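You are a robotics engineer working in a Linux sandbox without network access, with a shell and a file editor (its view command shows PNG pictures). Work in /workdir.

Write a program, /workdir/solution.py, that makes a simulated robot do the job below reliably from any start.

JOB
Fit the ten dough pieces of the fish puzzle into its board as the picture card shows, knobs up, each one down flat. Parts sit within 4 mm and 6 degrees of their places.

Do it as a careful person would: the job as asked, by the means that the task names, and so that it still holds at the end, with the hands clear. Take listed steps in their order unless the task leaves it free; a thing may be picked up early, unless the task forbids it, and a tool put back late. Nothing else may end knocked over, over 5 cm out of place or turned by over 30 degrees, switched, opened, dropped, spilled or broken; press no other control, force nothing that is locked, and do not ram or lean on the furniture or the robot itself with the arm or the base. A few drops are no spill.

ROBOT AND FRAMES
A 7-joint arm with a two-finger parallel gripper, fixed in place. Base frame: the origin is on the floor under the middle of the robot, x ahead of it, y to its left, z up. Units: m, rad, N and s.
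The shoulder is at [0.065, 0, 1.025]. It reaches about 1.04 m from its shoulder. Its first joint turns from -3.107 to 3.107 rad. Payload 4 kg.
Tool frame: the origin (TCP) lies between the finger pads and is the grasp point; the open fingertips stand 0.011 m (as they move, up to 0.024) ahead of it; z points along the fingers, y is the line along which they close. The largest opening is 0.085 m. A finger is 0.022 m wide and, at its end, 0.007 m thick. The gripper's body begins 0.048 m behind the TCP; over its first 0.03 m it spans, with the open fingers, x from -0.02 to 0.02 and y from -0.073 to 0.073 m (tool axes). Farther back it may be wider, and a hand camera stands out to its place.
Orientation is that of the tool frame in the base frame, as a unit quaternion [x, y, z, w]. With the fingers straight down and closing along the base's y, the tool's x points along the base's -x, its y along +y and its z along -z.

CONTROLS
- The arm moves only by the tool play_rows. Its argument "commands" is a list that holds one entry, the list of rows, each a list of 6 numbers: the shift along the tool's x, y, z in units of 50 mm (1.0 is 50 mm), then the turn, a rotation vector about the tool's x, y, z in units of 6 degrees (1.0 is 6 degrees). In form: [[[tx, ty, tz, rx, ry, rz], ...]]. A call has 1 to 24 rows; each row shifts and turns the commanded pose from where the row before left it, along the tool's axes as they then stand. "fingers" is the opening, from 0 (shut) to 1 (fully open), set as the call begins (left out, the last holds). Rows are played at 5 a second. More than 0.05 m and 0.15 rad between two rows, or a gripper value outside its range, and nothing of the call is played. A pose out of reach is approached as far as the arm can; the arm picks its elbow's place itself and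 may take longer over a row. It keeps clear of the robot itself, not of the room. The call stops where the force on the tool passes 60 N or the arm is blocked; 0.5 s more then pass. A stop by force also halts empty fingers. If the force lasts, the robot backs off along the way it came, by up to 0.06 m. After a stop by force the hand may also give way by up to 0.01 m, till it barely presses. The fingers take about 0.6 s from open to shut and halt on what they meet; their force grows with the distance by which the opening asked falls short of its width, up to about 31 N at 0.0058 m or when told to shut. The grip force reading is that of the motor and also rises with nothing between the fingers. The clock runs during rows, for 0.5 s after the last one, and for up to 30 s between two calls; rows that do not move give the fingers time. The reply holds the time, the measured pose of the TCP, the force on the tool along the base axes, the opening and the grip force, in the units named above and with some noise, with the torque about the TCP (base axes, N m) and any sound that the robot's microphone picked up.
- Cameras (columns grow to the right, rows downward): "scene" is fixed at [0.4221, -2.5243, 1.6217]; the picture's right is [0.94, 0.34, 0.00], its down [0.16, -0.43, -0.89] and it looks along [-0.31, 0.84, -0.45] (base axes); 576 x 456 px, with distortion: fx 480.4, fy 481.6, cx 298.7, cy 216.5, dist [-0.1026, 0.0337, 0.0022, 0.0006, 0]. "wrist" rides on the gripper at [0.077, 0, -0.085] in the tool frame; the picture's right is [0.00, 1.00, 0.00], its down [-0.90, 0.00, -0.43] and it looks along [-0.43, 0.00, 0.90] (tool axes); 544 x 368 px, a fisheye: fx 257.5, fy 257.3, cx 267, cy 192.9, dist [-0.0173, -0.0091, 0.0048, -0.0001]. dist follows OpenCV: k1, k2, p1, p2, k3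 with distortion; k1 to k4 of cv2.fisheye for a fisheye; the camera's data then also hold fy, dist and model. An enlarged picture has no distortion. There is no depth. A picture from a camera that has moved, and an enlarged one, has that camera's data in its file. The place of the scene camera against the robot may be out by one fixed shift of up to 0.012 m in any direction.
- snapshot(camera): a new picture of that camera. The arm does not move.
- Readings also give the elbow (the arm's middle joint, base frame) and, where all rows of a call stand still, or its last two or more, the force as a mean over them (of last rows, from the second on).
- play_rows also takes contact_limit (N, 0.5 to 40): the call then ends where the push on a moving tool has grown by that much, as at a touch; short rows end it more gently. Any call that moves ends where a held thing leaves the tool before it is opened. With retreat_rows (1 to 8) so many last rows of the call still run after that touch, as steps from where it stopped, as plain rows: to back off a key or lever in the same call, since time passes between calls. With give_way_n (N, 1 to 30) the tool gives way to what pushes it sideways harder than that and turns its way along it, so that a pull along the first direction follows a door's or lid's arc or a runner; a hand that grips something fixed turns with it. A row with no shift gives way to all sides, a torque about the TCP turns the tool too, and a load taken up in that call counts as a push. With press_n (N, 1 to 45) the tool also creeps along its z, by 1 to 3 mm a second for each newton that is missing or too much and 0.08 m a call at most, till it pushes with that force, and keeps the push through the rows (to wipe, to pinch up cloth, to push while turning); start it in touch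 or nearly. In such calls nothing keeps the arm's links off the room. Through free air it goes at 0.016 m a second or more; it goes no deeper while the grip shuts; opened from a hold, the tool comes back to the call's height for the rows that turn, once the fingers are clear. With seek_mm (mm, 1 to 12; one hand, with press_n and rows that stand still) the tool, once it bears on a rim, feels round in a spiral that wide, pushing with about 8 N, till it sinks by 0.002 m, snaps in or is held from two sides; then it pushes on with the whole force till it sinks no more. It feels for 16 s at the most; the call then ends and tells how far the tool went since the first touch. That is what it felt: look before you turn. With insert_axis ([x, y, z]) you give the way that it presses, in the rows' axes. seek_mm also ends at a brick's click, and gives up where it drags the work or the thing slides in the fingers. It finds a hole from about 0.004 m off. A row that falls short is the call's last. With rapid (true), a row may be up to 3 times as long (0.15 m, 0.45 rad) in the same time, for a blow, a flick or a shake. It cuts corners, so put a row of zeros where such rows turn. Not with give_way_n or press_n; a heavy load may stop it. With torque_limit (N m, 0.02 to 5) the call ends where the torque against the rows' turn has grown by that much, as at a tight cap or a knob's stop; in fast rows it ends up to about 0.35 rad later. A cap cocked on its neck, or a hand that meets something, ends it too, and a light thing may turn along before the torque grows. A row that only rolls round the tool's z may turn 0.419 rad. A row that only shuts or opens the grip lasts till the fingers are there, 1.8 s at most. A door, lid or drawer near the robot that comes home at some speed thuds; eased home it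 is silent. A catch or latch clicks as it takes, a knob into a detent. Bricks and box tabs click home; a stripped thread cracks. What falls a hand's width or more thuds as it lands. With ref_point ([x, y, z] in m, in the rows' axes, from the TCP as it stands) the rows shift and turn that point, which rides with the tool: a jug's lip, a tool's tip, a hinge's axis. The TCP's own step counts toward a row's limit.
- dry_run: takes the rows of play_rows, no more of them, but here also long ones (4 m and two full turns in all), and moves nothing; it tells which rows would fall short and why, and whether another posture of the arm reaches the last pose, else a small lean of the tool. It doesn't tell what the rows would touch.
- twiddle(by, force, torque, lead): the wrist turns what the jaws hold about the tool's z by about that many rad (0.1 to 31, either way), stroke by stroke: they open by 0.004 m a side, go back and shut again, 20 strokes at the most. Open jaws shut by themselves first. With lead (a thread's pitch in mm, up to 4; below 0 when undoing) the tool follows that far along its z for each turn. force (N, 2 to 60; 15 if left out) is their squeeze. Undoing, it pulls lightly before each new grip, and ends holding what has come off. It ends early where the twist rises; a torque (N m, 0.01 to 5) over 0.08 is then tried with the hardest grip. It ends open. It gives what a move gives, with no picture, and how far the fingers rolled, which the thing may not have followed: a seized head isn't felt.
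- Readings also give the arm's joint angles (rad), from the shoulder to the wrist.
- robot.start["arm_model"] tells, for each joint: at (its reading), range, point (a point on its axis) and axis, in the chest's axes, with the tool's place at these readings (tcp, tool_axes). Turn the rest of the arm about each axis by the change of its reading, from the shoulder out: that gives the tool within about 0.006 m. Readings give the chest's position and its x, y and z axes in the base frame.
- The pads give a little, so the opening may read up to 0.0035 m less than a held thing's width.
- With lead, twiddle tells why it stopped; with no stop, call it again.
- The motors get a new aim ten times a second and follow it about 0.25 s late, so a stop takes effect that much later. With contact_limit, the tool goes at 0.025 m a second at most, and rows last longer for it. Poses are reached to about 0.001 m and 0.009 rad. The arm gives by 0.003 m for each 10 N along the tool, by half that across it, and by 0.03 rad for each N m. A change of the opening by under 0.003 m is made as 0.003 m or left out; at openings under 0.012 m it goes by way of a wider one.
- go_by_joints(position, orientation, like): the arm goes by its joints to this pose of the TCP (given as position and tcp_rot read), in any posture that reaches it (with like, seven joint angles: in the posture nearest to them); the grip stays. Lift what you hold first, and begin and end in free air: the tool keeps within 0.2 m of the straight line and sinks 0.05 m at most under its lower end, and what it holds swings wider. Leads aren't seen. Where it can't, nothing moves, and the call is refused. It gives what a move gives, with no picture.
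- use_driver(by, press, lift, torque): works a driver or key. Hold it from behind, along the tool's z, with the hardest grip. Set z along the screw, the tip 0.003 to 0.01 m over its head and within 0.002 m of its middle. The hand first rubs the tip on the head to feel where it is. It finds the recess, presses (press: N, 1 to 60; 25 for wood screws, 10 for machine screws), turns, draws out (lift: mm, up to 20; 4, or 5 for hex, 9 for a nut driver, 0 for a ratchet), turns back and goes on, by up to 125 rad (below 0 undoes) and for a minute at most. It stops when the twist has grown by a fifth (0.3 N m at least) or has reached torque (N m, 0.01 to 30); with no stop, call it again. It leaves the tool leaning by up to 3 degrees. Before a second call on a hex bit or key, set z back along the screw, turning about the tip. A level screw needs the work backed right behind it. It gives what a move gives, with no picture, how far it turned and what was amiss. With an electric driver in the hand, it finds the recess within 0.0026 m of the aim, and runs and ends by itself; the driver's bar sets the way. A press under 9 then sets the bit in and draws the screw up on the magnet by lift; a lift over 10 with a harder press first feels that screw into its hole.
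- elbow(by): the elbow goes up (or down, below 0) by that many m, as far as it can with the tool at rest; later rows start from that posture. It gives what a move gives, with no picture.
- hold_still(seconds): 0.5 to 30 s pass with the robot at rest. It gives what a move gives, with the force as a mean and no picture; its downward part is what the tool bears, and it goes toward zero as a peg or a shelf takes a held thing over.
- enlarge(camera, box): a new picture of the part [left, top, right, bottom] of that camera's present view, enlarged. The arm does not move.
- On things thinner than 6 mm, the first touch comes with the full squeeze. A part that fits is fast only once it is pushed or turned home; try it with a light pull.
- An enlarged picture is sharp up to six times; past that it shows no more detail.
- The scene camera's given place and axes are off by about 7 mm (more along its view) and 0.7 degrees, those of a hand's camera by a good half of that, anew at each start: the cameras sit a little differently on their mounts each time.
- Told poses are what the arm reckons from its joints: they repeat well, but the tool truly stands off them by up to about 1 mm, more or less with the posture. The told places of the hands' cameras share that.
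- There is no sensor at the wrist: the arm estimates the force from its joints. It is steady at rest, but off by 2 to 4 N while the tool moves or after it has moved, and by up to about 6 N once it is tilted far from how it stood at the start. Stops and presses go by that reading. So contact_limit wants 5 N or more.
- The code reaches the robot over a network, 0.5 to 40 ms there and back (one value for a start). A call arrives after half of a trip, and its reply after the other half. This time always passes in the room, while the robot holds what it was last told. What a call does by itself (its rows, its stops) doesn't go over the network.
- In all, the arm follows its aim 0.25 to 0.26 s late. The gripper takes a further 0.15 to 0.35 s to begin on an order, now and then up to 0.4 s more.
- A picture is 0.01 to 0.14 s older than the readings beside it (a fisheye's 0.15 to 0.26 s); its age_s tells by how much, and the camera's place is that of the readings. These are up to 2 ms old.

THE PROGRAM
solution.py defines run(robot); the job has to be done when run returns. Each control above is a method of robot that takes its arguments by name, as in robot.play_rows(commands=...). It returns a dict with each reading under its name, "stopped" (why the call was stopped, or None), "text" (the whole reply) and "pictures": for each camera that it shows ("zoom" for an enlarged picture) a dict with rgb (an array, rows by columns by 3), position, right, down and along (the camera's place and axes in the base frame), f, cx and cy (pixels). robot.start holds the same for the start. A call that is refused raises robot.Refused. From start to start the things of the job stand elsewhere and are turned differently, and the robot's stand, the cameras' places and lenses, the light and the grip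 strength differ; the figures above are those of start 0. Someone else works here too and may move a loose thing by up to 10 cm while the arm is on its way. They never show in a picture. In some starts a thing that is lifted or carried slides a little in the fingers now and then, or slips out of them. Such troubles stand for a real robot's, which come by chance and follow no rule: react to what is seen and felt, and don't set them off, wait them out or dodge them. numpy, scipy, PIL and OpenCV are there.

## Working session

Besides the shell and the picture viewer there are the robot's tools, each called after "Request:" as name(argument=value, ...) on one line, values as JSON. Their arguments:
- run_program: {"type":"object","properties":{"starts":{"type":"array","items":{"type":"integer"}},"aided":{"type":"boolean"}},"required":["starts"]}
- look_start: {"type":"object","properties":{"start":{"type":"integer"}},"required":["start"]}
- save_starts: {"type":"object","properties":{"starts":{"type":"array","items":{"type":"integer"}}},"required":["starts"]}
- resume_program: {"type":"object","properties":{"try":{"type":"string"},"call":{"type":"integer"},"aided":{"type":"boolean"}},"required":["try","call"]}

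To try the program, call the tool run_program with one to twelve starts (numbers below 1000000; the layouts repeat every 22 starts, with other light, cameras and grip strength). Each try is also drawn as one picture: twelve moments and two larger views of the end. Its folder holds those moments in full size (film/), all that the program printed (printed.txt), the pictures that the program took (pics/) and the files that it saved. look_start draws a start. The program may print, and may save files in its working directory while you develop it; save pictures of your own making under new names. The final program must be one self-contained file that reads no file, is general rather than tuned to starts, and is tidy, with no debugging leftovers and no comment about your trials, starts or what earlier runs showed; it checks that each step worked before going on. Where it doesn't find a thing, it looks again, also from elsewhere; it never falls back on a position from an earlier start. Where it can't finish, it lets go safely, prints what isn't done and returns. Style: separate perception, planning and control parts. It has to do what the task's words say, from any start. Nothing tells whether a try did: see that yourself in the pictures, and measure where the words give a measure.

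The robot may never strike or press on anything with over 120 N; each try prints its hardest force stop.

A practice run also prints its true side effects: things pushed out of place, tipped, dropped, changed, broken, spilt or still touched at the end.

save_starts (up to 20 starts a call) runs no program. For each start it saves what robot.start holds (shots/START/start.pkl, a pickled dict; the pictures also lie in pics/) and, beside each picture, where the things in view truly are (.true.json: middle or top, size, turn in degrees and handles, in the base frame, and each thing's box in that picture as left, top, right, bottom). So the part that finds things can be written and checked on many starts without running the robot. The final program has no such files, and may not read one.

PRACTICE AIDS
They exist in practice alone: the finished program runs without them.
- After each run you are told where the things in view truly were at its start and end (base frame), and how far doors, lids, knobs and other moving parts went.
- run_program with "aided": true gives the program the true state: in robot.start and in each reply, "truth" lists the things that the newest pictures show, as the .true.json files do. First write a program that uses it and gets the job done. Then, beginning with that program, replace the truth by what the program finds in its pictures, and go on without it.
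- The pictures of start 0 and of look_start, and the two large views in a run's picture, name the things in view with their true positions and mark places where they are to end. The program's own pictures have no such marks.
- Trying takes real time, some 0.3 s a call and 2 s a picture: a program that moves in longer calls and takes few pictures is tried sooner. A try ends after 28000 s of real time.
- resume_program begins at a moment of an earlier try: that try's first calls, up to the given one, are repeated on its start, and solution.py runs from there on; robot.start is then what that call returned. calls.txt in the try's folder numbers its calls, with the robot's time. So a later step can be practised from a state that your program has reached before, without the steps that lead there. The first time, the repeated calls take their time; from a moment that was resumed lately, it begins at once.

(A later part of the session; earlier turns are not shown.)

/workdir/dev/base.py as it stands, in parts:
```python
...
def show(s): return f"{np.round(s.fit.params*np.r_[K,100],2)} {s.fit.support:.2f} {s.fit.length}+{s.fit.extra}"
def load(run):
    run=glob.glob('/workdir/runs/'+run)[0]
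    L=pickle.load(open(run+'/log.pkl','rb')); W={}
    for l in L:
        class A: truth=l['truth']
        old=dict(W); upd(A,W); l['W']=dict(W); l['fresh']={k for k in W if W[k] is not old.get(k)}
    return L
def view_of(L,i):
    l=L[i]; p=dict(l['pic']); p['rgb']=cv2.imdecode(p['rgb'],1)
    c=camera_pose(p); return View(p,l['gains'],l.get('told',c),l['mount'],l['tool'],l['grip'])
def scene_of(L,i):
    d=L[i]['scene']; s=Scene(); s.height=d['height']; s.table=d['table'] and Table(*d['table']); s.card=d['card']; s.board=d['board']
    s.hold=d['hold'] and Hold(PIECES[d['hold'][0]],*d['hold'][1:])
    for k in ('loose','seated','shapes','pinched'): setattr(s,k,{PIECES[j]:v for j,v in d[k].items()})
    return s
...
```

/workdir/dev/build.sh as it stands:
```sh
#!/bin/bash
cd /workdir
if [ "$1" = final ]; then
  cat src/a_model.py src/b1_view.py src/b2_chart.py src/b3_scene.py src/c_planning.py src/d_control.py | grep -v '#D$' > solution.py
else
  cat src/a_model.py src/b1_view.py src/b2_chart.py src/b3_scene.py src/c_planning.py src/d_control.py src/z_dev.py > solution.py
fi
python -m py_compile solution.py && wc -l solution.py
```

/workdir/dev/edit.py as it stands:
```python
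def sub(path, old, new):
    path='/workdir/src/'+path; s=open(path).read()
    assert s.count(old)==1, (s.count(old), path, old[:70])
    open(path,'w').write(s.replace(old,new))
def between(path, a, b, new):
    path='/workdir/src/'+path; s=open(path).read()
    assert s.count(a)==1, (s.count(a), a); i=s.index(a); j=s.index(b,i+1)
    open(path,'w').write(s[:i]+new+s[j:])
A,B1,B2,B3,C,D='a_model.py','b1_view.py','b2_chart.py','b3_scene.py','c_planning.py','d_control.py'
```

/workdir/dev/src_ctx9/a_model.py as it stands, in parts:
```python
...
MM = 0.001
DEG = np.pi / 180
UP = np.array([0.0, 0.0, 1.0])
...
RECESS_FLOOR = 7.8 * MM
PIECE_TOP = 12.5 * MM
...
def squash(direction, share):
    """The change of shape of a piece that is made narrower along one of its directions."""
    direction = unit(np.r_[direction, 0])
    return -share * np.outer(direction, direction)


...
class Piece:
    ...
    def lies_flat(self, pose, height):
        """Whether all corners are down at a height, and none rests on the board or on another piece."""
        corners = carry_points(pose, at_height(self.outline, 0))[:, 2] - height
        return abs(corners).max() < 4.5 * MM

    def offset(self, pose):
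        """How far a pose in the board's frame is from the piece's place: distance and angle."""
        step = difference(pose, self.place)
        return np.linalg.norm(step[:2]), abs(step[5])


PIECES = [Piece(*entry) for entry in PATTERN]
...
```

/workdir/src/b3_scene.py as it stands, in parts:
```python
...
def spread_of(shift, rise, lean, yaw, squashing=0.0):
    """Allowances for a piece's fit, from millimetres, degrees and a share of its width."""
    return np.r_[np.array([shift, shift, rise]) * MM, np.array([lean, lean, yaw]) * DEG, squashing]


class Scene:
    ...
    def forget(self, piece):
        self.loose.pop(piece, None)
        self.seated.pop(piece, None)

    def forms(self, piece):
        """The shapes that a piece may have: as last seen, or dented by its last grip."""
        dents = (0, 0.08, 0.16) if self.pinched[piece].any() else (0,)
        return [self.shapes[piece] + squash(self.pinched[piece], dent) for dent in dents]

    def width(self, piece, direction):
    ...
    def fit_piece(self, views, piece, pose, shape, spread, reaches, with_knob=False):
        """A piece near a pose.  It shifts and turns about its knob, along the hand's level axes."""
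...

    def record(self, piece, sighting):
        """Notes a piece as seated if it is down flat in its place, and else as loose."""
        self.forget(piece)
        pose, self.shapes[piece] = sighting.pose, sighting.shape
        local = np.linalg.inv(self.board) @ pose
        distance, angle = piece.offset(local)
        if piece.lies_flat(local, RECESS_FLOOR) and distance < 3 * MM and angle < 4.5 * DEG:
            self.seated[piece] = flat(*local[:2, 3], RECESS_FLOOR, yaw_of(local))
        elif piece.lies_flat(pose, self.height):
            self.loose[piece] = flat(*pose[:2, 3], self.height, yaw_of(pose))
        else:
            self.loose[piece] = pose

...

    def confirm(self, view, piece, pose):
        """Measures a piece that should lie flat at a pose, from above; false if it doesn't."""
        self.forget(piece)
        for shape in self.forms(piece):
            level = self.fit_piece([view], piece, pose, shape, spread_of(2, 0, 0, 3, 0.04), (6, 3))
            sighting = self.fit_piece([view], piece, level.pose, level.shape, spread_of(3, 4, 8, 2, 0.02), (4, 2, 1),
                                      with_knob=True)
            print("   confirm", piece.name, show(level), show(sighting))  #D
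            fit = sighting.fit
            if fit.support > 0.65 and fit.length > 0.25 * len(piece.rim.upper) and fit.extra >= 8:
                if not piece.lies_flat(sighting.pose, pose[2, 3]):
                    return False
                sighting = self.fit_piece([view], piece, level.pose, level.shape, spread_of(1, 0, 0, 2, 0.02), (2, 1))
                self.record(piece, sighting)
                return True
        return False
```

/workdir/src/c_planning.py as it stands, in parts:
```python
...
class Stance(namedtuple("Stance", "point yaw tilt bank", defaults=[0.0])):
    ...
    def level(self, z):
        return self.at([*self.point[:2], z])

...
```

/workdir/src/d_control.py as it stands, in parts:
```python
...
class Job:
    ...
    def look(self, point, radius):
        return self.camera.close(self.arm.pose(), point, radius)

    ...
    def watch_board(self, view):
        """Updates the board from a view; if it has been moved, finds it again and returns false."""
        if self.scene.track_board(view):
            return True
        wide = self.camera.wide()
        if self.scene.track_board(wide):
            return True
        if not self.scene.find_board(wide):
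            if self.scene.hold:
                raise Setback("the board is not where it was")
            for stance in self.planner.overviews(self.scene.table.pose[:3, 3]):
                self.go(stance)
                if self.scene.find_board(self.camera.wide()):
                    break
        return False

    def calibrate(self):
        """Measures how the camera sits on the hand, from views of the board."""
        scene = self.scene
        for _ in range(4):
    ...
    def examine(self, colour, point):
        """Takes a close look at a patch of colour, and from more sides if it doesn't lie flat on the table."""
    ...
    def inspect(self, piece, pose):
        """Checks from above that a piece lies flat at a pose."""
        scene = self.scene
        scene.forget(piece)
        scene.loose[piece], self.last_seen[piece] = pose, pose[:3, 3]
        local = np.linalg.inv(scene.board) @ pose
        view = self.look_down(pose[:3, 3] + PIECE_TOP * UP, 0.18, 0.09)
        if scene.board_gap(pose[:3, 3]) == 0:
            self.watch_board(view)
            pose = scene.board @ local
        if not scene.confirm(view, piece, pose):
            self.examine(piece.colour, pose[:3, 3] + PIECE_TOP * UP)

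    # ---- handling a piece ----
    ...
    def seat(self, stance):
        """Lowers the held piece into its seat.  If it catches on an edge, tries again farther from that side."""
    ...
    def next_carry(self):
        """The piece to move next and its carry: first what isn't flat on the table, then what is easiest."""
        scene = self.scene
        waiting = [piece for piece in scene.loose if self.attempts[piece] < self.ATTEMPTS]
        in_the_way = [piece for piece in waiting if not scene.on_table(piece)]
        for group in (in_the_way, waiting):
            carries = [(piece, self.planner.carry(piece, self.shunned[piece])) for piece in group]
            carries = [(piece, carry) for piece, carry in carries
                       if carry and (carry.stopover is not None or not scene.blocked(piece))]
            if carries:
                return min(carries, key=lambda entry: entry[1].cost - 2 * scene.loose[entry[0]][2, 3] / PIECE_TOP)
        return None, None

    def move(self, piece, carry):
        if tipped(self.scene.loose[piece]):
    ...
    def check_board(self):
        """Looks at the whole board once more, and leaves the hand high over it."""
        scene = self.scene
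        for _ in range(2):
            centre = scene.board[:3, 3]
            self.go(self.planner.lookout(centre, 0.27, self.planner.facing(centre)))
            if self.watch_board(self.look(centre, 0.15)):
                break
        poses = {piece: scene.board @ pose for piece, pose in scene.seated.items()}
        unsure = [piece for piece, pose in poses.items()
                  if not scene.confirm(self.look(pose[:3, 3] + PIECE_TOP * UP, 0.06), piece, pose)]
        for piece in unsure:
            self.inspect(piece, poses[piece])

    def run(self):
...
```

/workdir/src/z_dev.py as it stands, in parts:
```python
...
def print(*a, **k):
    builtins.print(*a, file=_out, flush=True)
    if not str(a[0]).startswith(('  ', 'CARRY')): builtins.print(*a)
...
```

View /tmp/v.png

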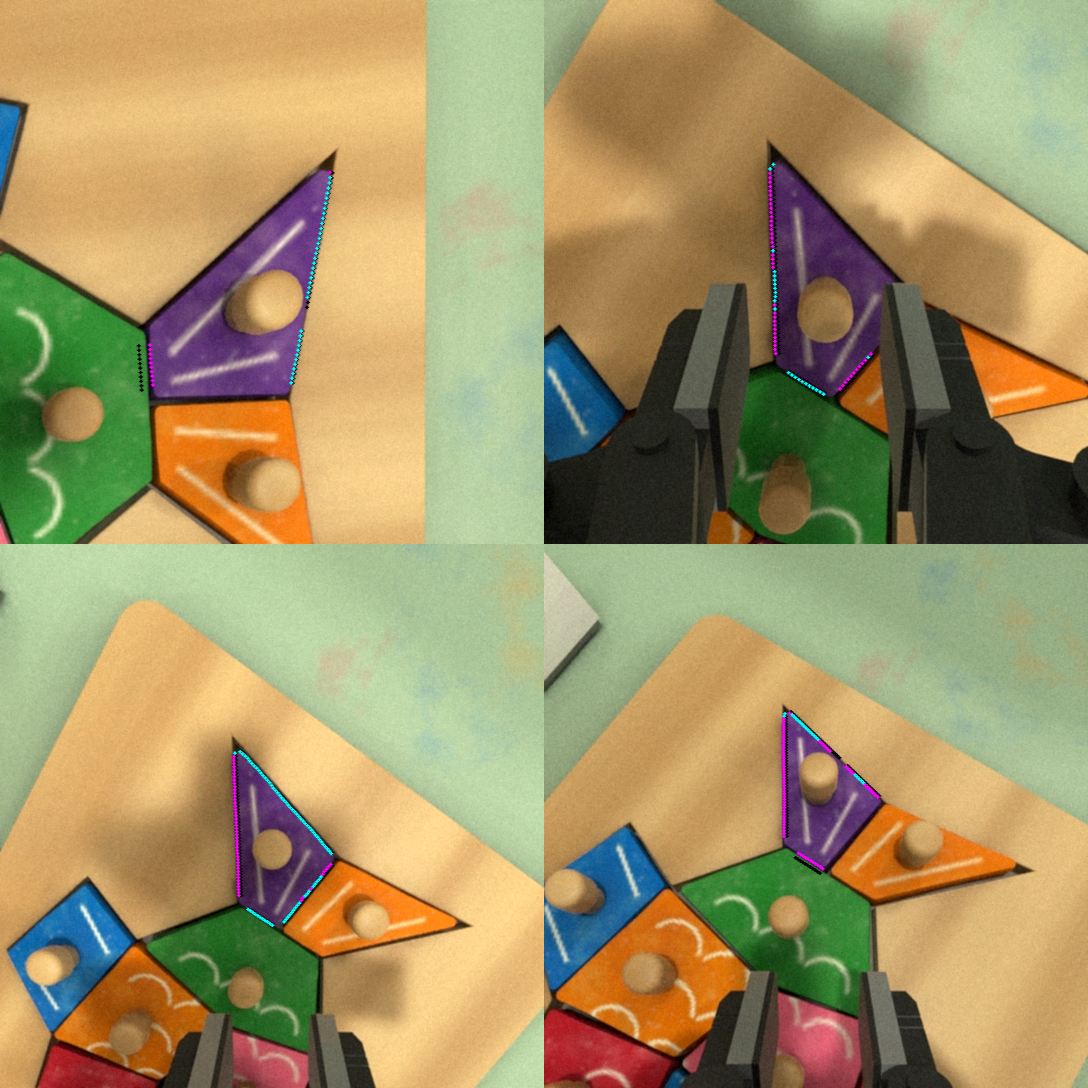

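```bash
cd /workdir; cat src/b1_view.py
```

```text
# ======================================================================
# Perception
# ======================================================================

# Each surface's place in the chroma plane, once the table is balanced to TABLE_RGB.
TABLE_RGB = np.array([160.0, 180.0, 140.0])
CHROMA = dict(
    table=(0.003, 0.056), white=(0.025, 0.033), wood=(0.12, 0.091), yellow=(0.21, 0.24),
    orange=(0.32, 0.175), red=(0.40, -0.012), pink=(0.21, -0.022), green=(-0.13, 0.24),
    blue=(-0.27, -0.11), purple=(0.035, -0.13))
LABEL = {name: number for number, name in enumerate(CHROMA)}


def classify(rgb):
    """The label of the surface whose colour is nearest, whatever the brightness."""
    rgb = rgb + np.float32(7)
    red, green, blue = np.moveaxis(rgb / rgb.sum(-1, keepdims=True), -1, 0)
    x, y = (red - (green + blue) / 2) * 0.8165, (green - blue) * 0.7071
    return np.argmin([(x - cx) ** 2 + (y - cy) ** 2 for cx, cy in CHROMA.values()], 0)


def table_balance(rgb):
    """Channel gains that give the pale green table top its reference colour."""
    pixels = cv2.blur(rgb, (5, 5)).reshape(-1, 3)[::3].astype(float)
    pixels = pixels[pixels.sum(1) > 200]
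    red, green, blue = (pixels / pixels.sum(1, keepdims=True)).T
    greenness = green - (red + blue) / 2
    pale = (abs(red - blue) < 0.16) & (greenness < 0.12)
    typical = np.percentile(greenness[pale], 94)
    return TABLE_RGB / np.median(pixels[pale & (abs(greenness - typical) < 0.012)], 0)


def camera_pose(picture):
    """Where the robot reckons its camera to be."""
    left, _, right = np.linalg.svd(np.c_[picture["right"], picture["down"], picture["along"]])
    return frame(picture["position"], left @ right)


def project(lens, pose, points):
    """Pixels of base-frame points, for a fisheye or an enlarged picture."""
    x, y, z = np.moveaxis((points - pose[:3, 3]) @ pose[:3, :3], -1, 0)
    if lens.get("model") == "fisheye":
        radius = np.hypot(x, y) + 1e-12
        angle = np.minimum(np.arctan2(radius, z), 1.5)
        scale = angle * np.polyval([*lens["dist"][::-1], 1], angle ** 2) / radius
    else:
        scale = 1 / np.maximum(z, 1e-6)
    return np.stack([lens["cx"] + lens["f"] * scale * x,
                     lens["cy"] + lens.get("fy", lens["f"]) * scale * y], -1)


def prism(pose, outline, bottom, top):
    """The bounding planes, in the base frame, of a convex outline drawn up between two heights."""
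    normals = edge_normals(outline)
    planes = np.r_[np.c_[normals, np.zeros(len(normals)), -(normals * outline).sum(1)],
                   [(0, 0, 1, -top), (0, 0, -1, bottom)]]
    return planes @ np.linalg.inv(pose)


def piece_solids(piece, pose):
    """What a piece hides; not the upper edge of a neighbour that lies level with it."""
    return [prism(pose, grown(piece.outline, 0.5 * MM), 0, PIECE_TOP - MM), knob_solid(pose)]


def knob_solid(pose):
    return prism(pose, rectangle((KNOB_RADIUS, KNOB_RADIUS)), PIECE_TOP, KNOB_TOP)


def finger_solids(tool, opening):
    """What the fingers hide: each one's tip, its backing and its links, as outlines in (y, z)."""
    y = opening / 2 - 0.7 * MM
    tip = FINGERTIP + 0.3 * MM - 2 * opening ** 2
    parts = (
        (11.5 * MM, [(y, tip - 0.040), (y + 0.0085, tip - 0.040), (y + 0.0085, tip), (y, tip)]),
        (8 * MM, [(y + 0.003, tip - 0.06), (y + 0.0205, tip - 0.06), (y + 0.016, tip - 0.0135),
                  (y + 0.012, tip - 0.0085), (y + 0.003, tip - 0.0085)]),
        (14 * MM, [(y + 0.003, -0.09), (0.075, -0.09), (0.068, -0.05), (y + 0.022, tip - 0.040),
                   (y + 0.003, tip - 0.037)]))
    solids = [prism(tool, rectangle((0.03, 0.06)), -0.12, -0.065)]
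    for side in (1, -1):
        axes = frame(axes=np.array([(0, 0, side), (side, 0, 0), (0, 1, 0)]))
        solids += [prism(tool @ axes, np.array(outline), -half, half) for half, outline in parts]
    return solids


class View:
    """A colour-balanced picture with the corrected pose of its camera."""

    def __init__(self, picture, gains, told, mount, tool, opening):
        self.lens = picture
        self.rgb = picture["rgb"] * gains.astype(np.float32)
        self.told = told
        self.pose = told @ mount
        self.eye = self.pose[:3, 3]
        self.tool = tool
        self.fingers = finger_solids(tool, opening)

    def pixels(self, points):
        return project(self.lens, self.pose, points)

    def inside(self, pixels):
        height, width = self.rgb.shape[:2]
        u, v = np.moveaxis(pixels, -1, 0)
        within = (u > 1) & (v > 1) & (u < width - 2) & (v < height - 2)
        if self.lens.get("model") == "fisheye":
            within &= np.hypot(u - self.lens["cx"], v - self.lens["cy"]) < 0.98 * self.lens["f"]
        return within

    def sample(self, pixels):
        return cv2.remap(self.rgb, pixels.astype(np.float32), None, cv2.INTER_LINEAR,
                         borderMode=cv2.BORDER_REPLICATE)

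    def hidden(self, points, solids=()):
        """Which points lie behind the fingers or one of the convex solids."""
        behind = np.zeros(len(points), bool)
        for planes in [*self.fingers, *solids]:
            depth = points @ planes[:, :3].T + planes[:, 3]
            rate = (self.eye - points) @ planes[:, :3].T
            crossing = -depth / np.where(abs(rate) < 1e-12, 1e-12, rate)
            enter = np.where(rate < 0, crossing, 0).max(1)
            leave = np.where(rate >= 0, crossing, 1).min(1)
            behind |= np.maximum(enter, 0) < np.minimum(leave, 1)
        return behind

    def sunken(self, points, board):
        """Which points lie behind the board."""
        inverse = np.linalg.inv(board)
        local, eye = carry_points(inverse, points), carry_points(inverse, self.eye)
        share = (BOARD_TOP + 0.5 * MM - local[:, 2]) / (eye[2] - local[:, 2])
        exits = (local + share[:, None] * (eye - local))[:, :2]
        return (share > 0.01) & (abs(exits) < BOARD_HALF).all(1) & (depth_in(RECESS, exits) < 0.3 * MM)


def find_edges(view, centres, outward, colour, reach, grain):
    """Where a colour ends along lines in a picture.

    The lines run through `centres` along `outward`, `reach` pixels either way; `grain` is
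    the pixels to a millimetre.  Returns the offsets along the lines and which of them are good.
    """
    step = max(0.5, 0.12 * grain)
    side = int(max(2.5, 0.9 * grain) / step)
    half = int(reach / step) + 2 * side
    offsets = np.arange(-half, half + 1) * step
    lines = centres[:, None] + offsets[:, None] * outward[:, None]
    along = 0.5 * grain * outward[:, None, ::-1] * (1, -1)
    rgb = sum(view.sample(lines + shift * along) for shift in (-1, 0, 1)) / 3
    own = classify(rgb) == LABEL[colour]

    # The rough place is where most of the colour lies inside and least outside.
    score = np.cumsum(np.where(own, 1.0, -1.0), 1) - 0.2 * abs(offsets) / step
    rough = score[:, 2 * side:-2 * side].argmax(1) + 2 * side
    rows = np.arange(len(rough))[:, None]
    strip = rough[:, None] + np.arange(-2 * side, 2 * side + 1)
    rgb, own = rgb[rows, strip], own[rows, strip]
    good = (own[:, :2 * side].mean(1) > 0.6) & (own[:, 2 * side + 1:].mean(1) < 0.4)
    good &= view.inside(lines[rows, strip]).all(1)

    # The exact place is the steepest fall of a signal that ignores shade on the outer surface.
    inner, outer = rgb[:, :side].mean(1), rgb[:, -side:].mean(1)
    backdrop = unit(outer) * np.clip(np.linalg.norm(outer, axis=1, keepdims=True) / 60, 0, 1)
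    signal = (rgb * unit(inner - (inner * backdrop).sum(1, keepdims=True) * backdrop)[:, None]).sum(2)
    fall = -gaussian_filter1d(signal, max(0.8 / step, side / 4), axis=1, order=1, mode="nearest")
    peak = fall[:, side:-side].argmax(1) + side
    before, top, after = fall[rows, peak[:, None] + (-1, 0, 1)].T
    good &= (top >= before) & (top >= after) & (top * side > 2)
    between = np.clip(0.5 * (before - after) / np.minimum(before - 2 * top + after, -1e-9), -1, 1)
    return offsets[rough] + (peak - 2 * side + between) * step, good


# Something to seek in pictures: a rim or ball, its colour, and a test for the points that a view can't see.
Feature = namedtuple("Feature", "solid colour obscured")


class Trace:
    """The edges that one view shows near a feature's silhouette."""

    def __init__(self, view, feature, pose, reach):
        solid, colour, obscured = feature
        local, normals, tangents = solid.silhouette(carry_points(np.linalg.inv(pose), view.eye))
        points = carry_points(pose, local)
        pixels = view.pixels(points)
        out = normals @ np.linalg.inv(pose[:3, :3])
        along = unit(view.pixels(carry_points(pose, local + MM * tangents)) - pixels)
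        outward = along[:, ::-1] * (1, -1)
        grain = ((view.pixels(points + MM * unit(out)) - pixels) * outward).sum(1)
        outward, grain = outward * np.sign(grain)[:, None], abs(grain)
        margin = (2.2 * grain[:, None] + 4) * outward
        seen = view.inside(pixels - margin) & view.inside(pixels + margin) & (grain > 0.05)
        seen &= ~obscured(view, points + 0.8 * MM * out)
        used, offsets, typical = np.flatnonzero(seen), np.zeros(0), 1.0
        if len(used):
            typical = np.median(grain[used])
            offsets, good = find_edges(view, pixels[used], outward[used], colour, reach / MM * typical, typical)
            used, offsets = used[good], offsets[good]
        self.view, self.expected = view, seen.sum()
        self.local, self.outward, self.grain = local[used], outward[used], grain[used]
        self.edges = pixels[used] + offsets[:, None] * self.outward
        # Errors along one edge go together, so a single sample counts for little.
        self.noise = np.full(len(used), max(0.5, 0.8 / typical) * MM)
        self.tolerance = np.full(len(used), max(0.25 * MM, 0.35 / typical * MM, 0.12 * reach))

    def misses(self, pose):
        moved = self.view.pixels(carry_points(pose, self.local))
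        return ((moved - self.edges) * self.outward).sum(1) / self.grain * MM

    def agreeing(self, pose):
        return int((abs(self.misses(pose)) < np.maximum(1.8 * self.tolerance, 0.65 * MM)).sum())


# support: the share of the first feature's outline in view that lies on an edge;
# length: how many of its samples do; extra: how many samples of the other features do.
Fit = namedtuple("Fit", "pose params covariance support length extra")


def fit_outline(views, features, build, spread, reaches):
    """Fits the silhouettes of a thing's features to the edges of their colours.

    `build` turns parameters into the thing's pose, `spread` is how far each parameter may be
    from zero, and `reaches` are the shrinking distances (mm) within which edges are sought.
    """
    spread = np.array(spread, float) + 1e-7
    params = np.zeros(len(spread))
    for reach in reaches:
        traces = [Trace(view, feature, build(params), reach * MM) for feature in features for view in views]
        outlines, others = traces[:len(views)], traces[len(views):]
        if sum(len(trace.edges) for trace in outlines) < 8:
            return Fit(build(0 * params), 0 * params, np.diag(spread ** 2), 0.0, 0, 0)
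        noise = np.concatenate([trace.noise for trace in traces])
        tolerance = np.concatenate([trace.tolerance for trace in traces])

        def misses(trial):
            pose = build(trial)
            return np.concatenate([trace.misses(pose) for trace in traces])

        miss = misses(params)
        slopes = np.array([misses(params + 1e-5 * axis) - miss for axis in np.eye(len(params))]).T / 1e-5
        for slack in (4, 2, 1.4, 1, 1):
            weights = 1 / (1 + (miss / (slack * tolerance)) ** 2) ** 2 / noise ** 2
            information = (slopes.T * weights) @ slopes + np.diag(spread ** -2)
            params = params - np.linalg.solve(information, slopes.T @ (weights * miss) + params / spread ** 2)
            miss = misses(params)
    pose = build(params)
    length, extra = (sum(trace.agreeing(pose) for trace in group) for group in (outlines, others))
    support = length / sum(trace.expected for trace in outlines)
    return Fit(pose, params, np.linalg.inv(information), support, length, extra)


def solve_mount(views, fits):
    """The correction of the camera's mount and the board's pose that make several fits agree.

    Also returns how well they do, in units of the expected error.
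    """
    arm_error = np.diag([0.3 * MM] * 3 + [0.001] * 3) ** 2
    weights = [np.linalg.cholesky(np.linalg.inv(fit.covariance + arm_error)).T for fit in fits]
    seen = [np.linalg.inv(view.pose) @ fit.pose for view, fit in zip(views, fits)]

    def errors(x):
        mount, board = nudged(np.eye(4), x[:6]), flat(*x[6:])
        misfits = [weight @ difference(view.told @ mount @ pose, board)
                   for view, pose, weight in zip(views, seen, weights)]
        return np.r_[np.concatenate(misfits), x[:3] / (4 * MM), x[3:6] / 0.007, (x[8] - TABLE_HEIGHT) / (2 * MM)]

    first = fits[0].pose
    solution = least_squares(errors, np.r_[np.zeros(6), first[:3, 3], yaw_of(first)], x_scale=MM)
    return nudged(np.eye(4), solution.x[:6]), flat(*solution.x[6:]), np.sqrt(np.mean(solution.fun ** 2))


class Camera:
    """Takes the wrist pictures.  It holds the colour balance and the correction of the mount."""

    def __init__(self, robot, readings):
        self.robot, self.readings = robot, readings
        self.first = robot.start["pictures"]["wrist"]
        self.in_tool = np.linalg.inv(tool_pose(robot.start)) @ camera_pose(self.first)
        self.gains = table_balance(self.first["rgb"])
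        self.mount = np.eye(4)

    def view(self, picture):
        """The tool's axes are told most finely with the picture; its place is the one that the arm goes by."""
        readings = self.readings()
        tool = frame(readings["position"], camera_pose(picture)[:3, :3] @ self.in_tool[:3, :3].T)
        return View(picture, self.gains, tool @ self.in_tool, self.mount, tool, readings["grip_width"])

    def wide(self, rebalance=False):
        picture = self.robot.snapshot(camera="wrist")["pictures"]["wrist"]
        if rebalance:
            self.gains = table_balance(picture["rgb"])
        return self.view(picture)

    def close(self, tool, point, radius):
        """An enlarged view of a level disc."""
        angles = np.linspace(0, 2 * np.pi, 16)
        circle = point + radius * np.c_[np.cos(angles), np.sin(angles), np.zeros(16)]
        pixels = project(self.first, tool @ self.in_tool @ self.mount, circle)
        size = np.array(self.first["rgb"].shape[1::-1])
        low = np.clip(pixels.min(0), 0, size - 24)
        high = np.clip(pixels.max(0), low + 24, size)
        reply = self.robot.enlarge(camera="wrist", box=[int(side) for side in (*low, *high)])
        return self.view(reply["pictures"]["zoom"])
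```

```bash
cd /workdir; cp -r src dev/src_ctx10; cat > /tmp/e.py <<'E'
exec(open('/workdir/dev/edit.py').read())
sub(B3,'''        """The shapes that a piece may have: as last seen, or dented by its last grip."""
        dents = (0, 0.08, 0.16) if self.pinched[piece].any() else (0,)
        return [self.shapes[piece] + squash(self.pinched[piece], dent) for dent in dents]
''','''        """The shapes that a piece may have: as last seen, dented by its last grip, or as it was made."""
        if not self.pinched[piece].any():
            return [self.shapes[piece]]
        return [self.shapes[piece] + squash(self.pinched[piece], dent) for dent in (0, 0.08, 0.16)] + [np.eye(4)]
''')
sub(B3,'''    def record(self, piece, sighting):
        """Notes a piece as seated if it is down flat in its place, and else as loose."""
        self.forget(piece)
        pose, self.shapes[piece] = sighting.pose, sighting.shape
        local = np.linalg.inv(self.board) @ pose
        distance, angle = piece.offset(local)
        if piece.lies_flat(local, RECESS_FLOOR) and distance < 3 * MM and angle < 4.5 * DEG:
            self.seated[piece]''','''    def in_place(self, piece, pose):
        """Whether a piece at a pose is down flat in its seat."""
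        local = np.linalg.inv(self.board) @ pose
        distance, angle = piece.offset(local)
        return piece.lies_flat(local, RECESS_FLOOR) and distance < 3 * MM and angle < 4.5 * DEG

    def record(self, piece, sighting):
        """Notes a piece as seated or as loose."""
        self.forget(piece)
        pose, self.shapes[piece] = sighting.pose, sighting.shape
        if self.in_place(piece, pose):
            local = np.linalg.inv(self.board) @ pose
            self.seated[piece]''')
sub(B3,'''    def confirm(self, view, piece, pose):
        """Measures a piece that should lie flat at a pose, from above; false if it doesn't."""
        self.forget(piece)
''','''    def sight_flat(self, view, piece, pose):
        """Measures a piece that should lie flat at a pose, from above; None if it doesn't."""
''')
sub(B3,'''                    return False
                sighting = self.fit_piece([view], piece, level.pose, level.shape, spread_of(1, 0, 0, 2, 0.02), (2, 1))
                self.record(piece, sighting)
                return True
        return False''','''                    return None
                return self.fit_piece([view], piece, level.pose, level.shape, spread_of(1, 0, 0, 2, 0.02), (2, 1))
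        return None''')
sub(D,'''        if not scene.confirm(view, piece, pose):
            self.examine(piece.colour, pose[:3, 3] + PIECE_TOP * UP)
''','''        sighting = scene.sight_flat(view, piece, pose)
        if sighting:
            scene.record(piece, sighting)
        else:
            scene.forget(piece)
            self.examine(piece.colour, pose[:3, 3] + PIECE_TOP * UP)
''')
sub(D,'''        poses = {piece: scene.board @ pose for piece, pose in scene.seated.items()}
        unsure = [piece for piece, pose in poses.items()
                  if not scene.confirm(self.look(pose[:3, 3] + PIECE_TOP * UP, 0.06), piece, pose)]
        for piece in unsure:
            self.inspect(piece, poses[piece])
''','''        unsure = {}
        for piece, local in scene.seated.items():
            pose = scene.board @ local
            sighting = scene.sight_flat(self.look(pose[:3, 3] + PIECE_TOP * UP, 0.06), piece, pose)
            if not (sighting and scene.in_place(piece, sighting.pose)):
                unsure[piece] = local
        for piece, local in unsure.items():
            self.inspect(piece, scene.board @ local)
''')
sub(D,'''        """Looks at the whole board once more, and leaves the hand high over it."""''','''        """Looks at the whole board once more from high over it, and closely at each piece that is in doubt."""''')
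E
python /tmp/e.py; grep -n "confirm" src/*.py | cut -c1-120
cat > /tmp/a.py <<'E'
exec(open('/workdir/dev/base.py').read())
L=load('072_start63')
p=[q for q in PIECES if q.name=='purple upper tail'][0]
S=scene_of(L,93)
pose=S.board@S.seated[p]; print(S.shapes[p][:2,:2])
S.board=scene_of(L,96).board
s=S.sight_flat(view_of(L,96),p,pose); print(s and (show(s),S.in_place(p,s.pose)))
S=scene_of(L,107); print(S.shapes[p][:2,:2])
s=S.sight_flat(view_of(L,107),p,S.loose[p]); print(s and (show(s),S.in_place(p,s.pose)))
E
python /tmp/a.py
```

```text
src/b3_scene.py:300:            print("   confirm", piece.name, show(level), show(sighting))  #D
[[1. 0.]
 [0. 1.]]
   confirm purple upper tail [-0.03 -0.3  -0.   -0.    0.   -0.03  0.05] 0.97 38+0 [-0.55  0.21  0.03 -0.21  0.95  0.15  0.78] 0.94 61+22
('[-0.   -0.   -0.   -0.    0.   -0.01 -0.  ] 0.95 38+0', True)
[[ 0.94 -0.05]
 [-0.05  0.96]]
   confirm purple upper tail [-1.63  0.48  0.    0.    0.    0.18 -3.58] 0.56 71+0 [-1.44 -0.74  2.93  3.03 -2.86  0.26  0.19] 0.60 76+29
   confirm purple upper tail [ -1.57   0.41   0.     0.    -0.     0.25 -10.92] 0.56 70+0 [-1.5  -0.66  3.56  2.94 -2.9   0.21  0.1 ] 0.61 77+29
   confirm purple upper tail [ -1.57   0.36   0.     0.    -0.     0.31 -18.4 ] 0.55 69+0 [-1.5  -0.62  4.06  2.88 -2.94  0.16  0.04] 0.61 77+29
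   confirm purple upper tail [-2.62  0.08  0.   -0.    0.   -0.63 -1.01] 0.99 125+0 [-0.3  -0.34  1.38  0.97 -0.73  0.17  1.06] 0.98 124+40
('[ 0.   -0.    0.   -0.    0.   -0.01 -0.04] 0.99 125+0', True)
```

```bash
cd /workdir; dev/build.sh; python -c "import ast;ast.parse(open('solution.py').read())"
```

```text
2026 solution.py
```

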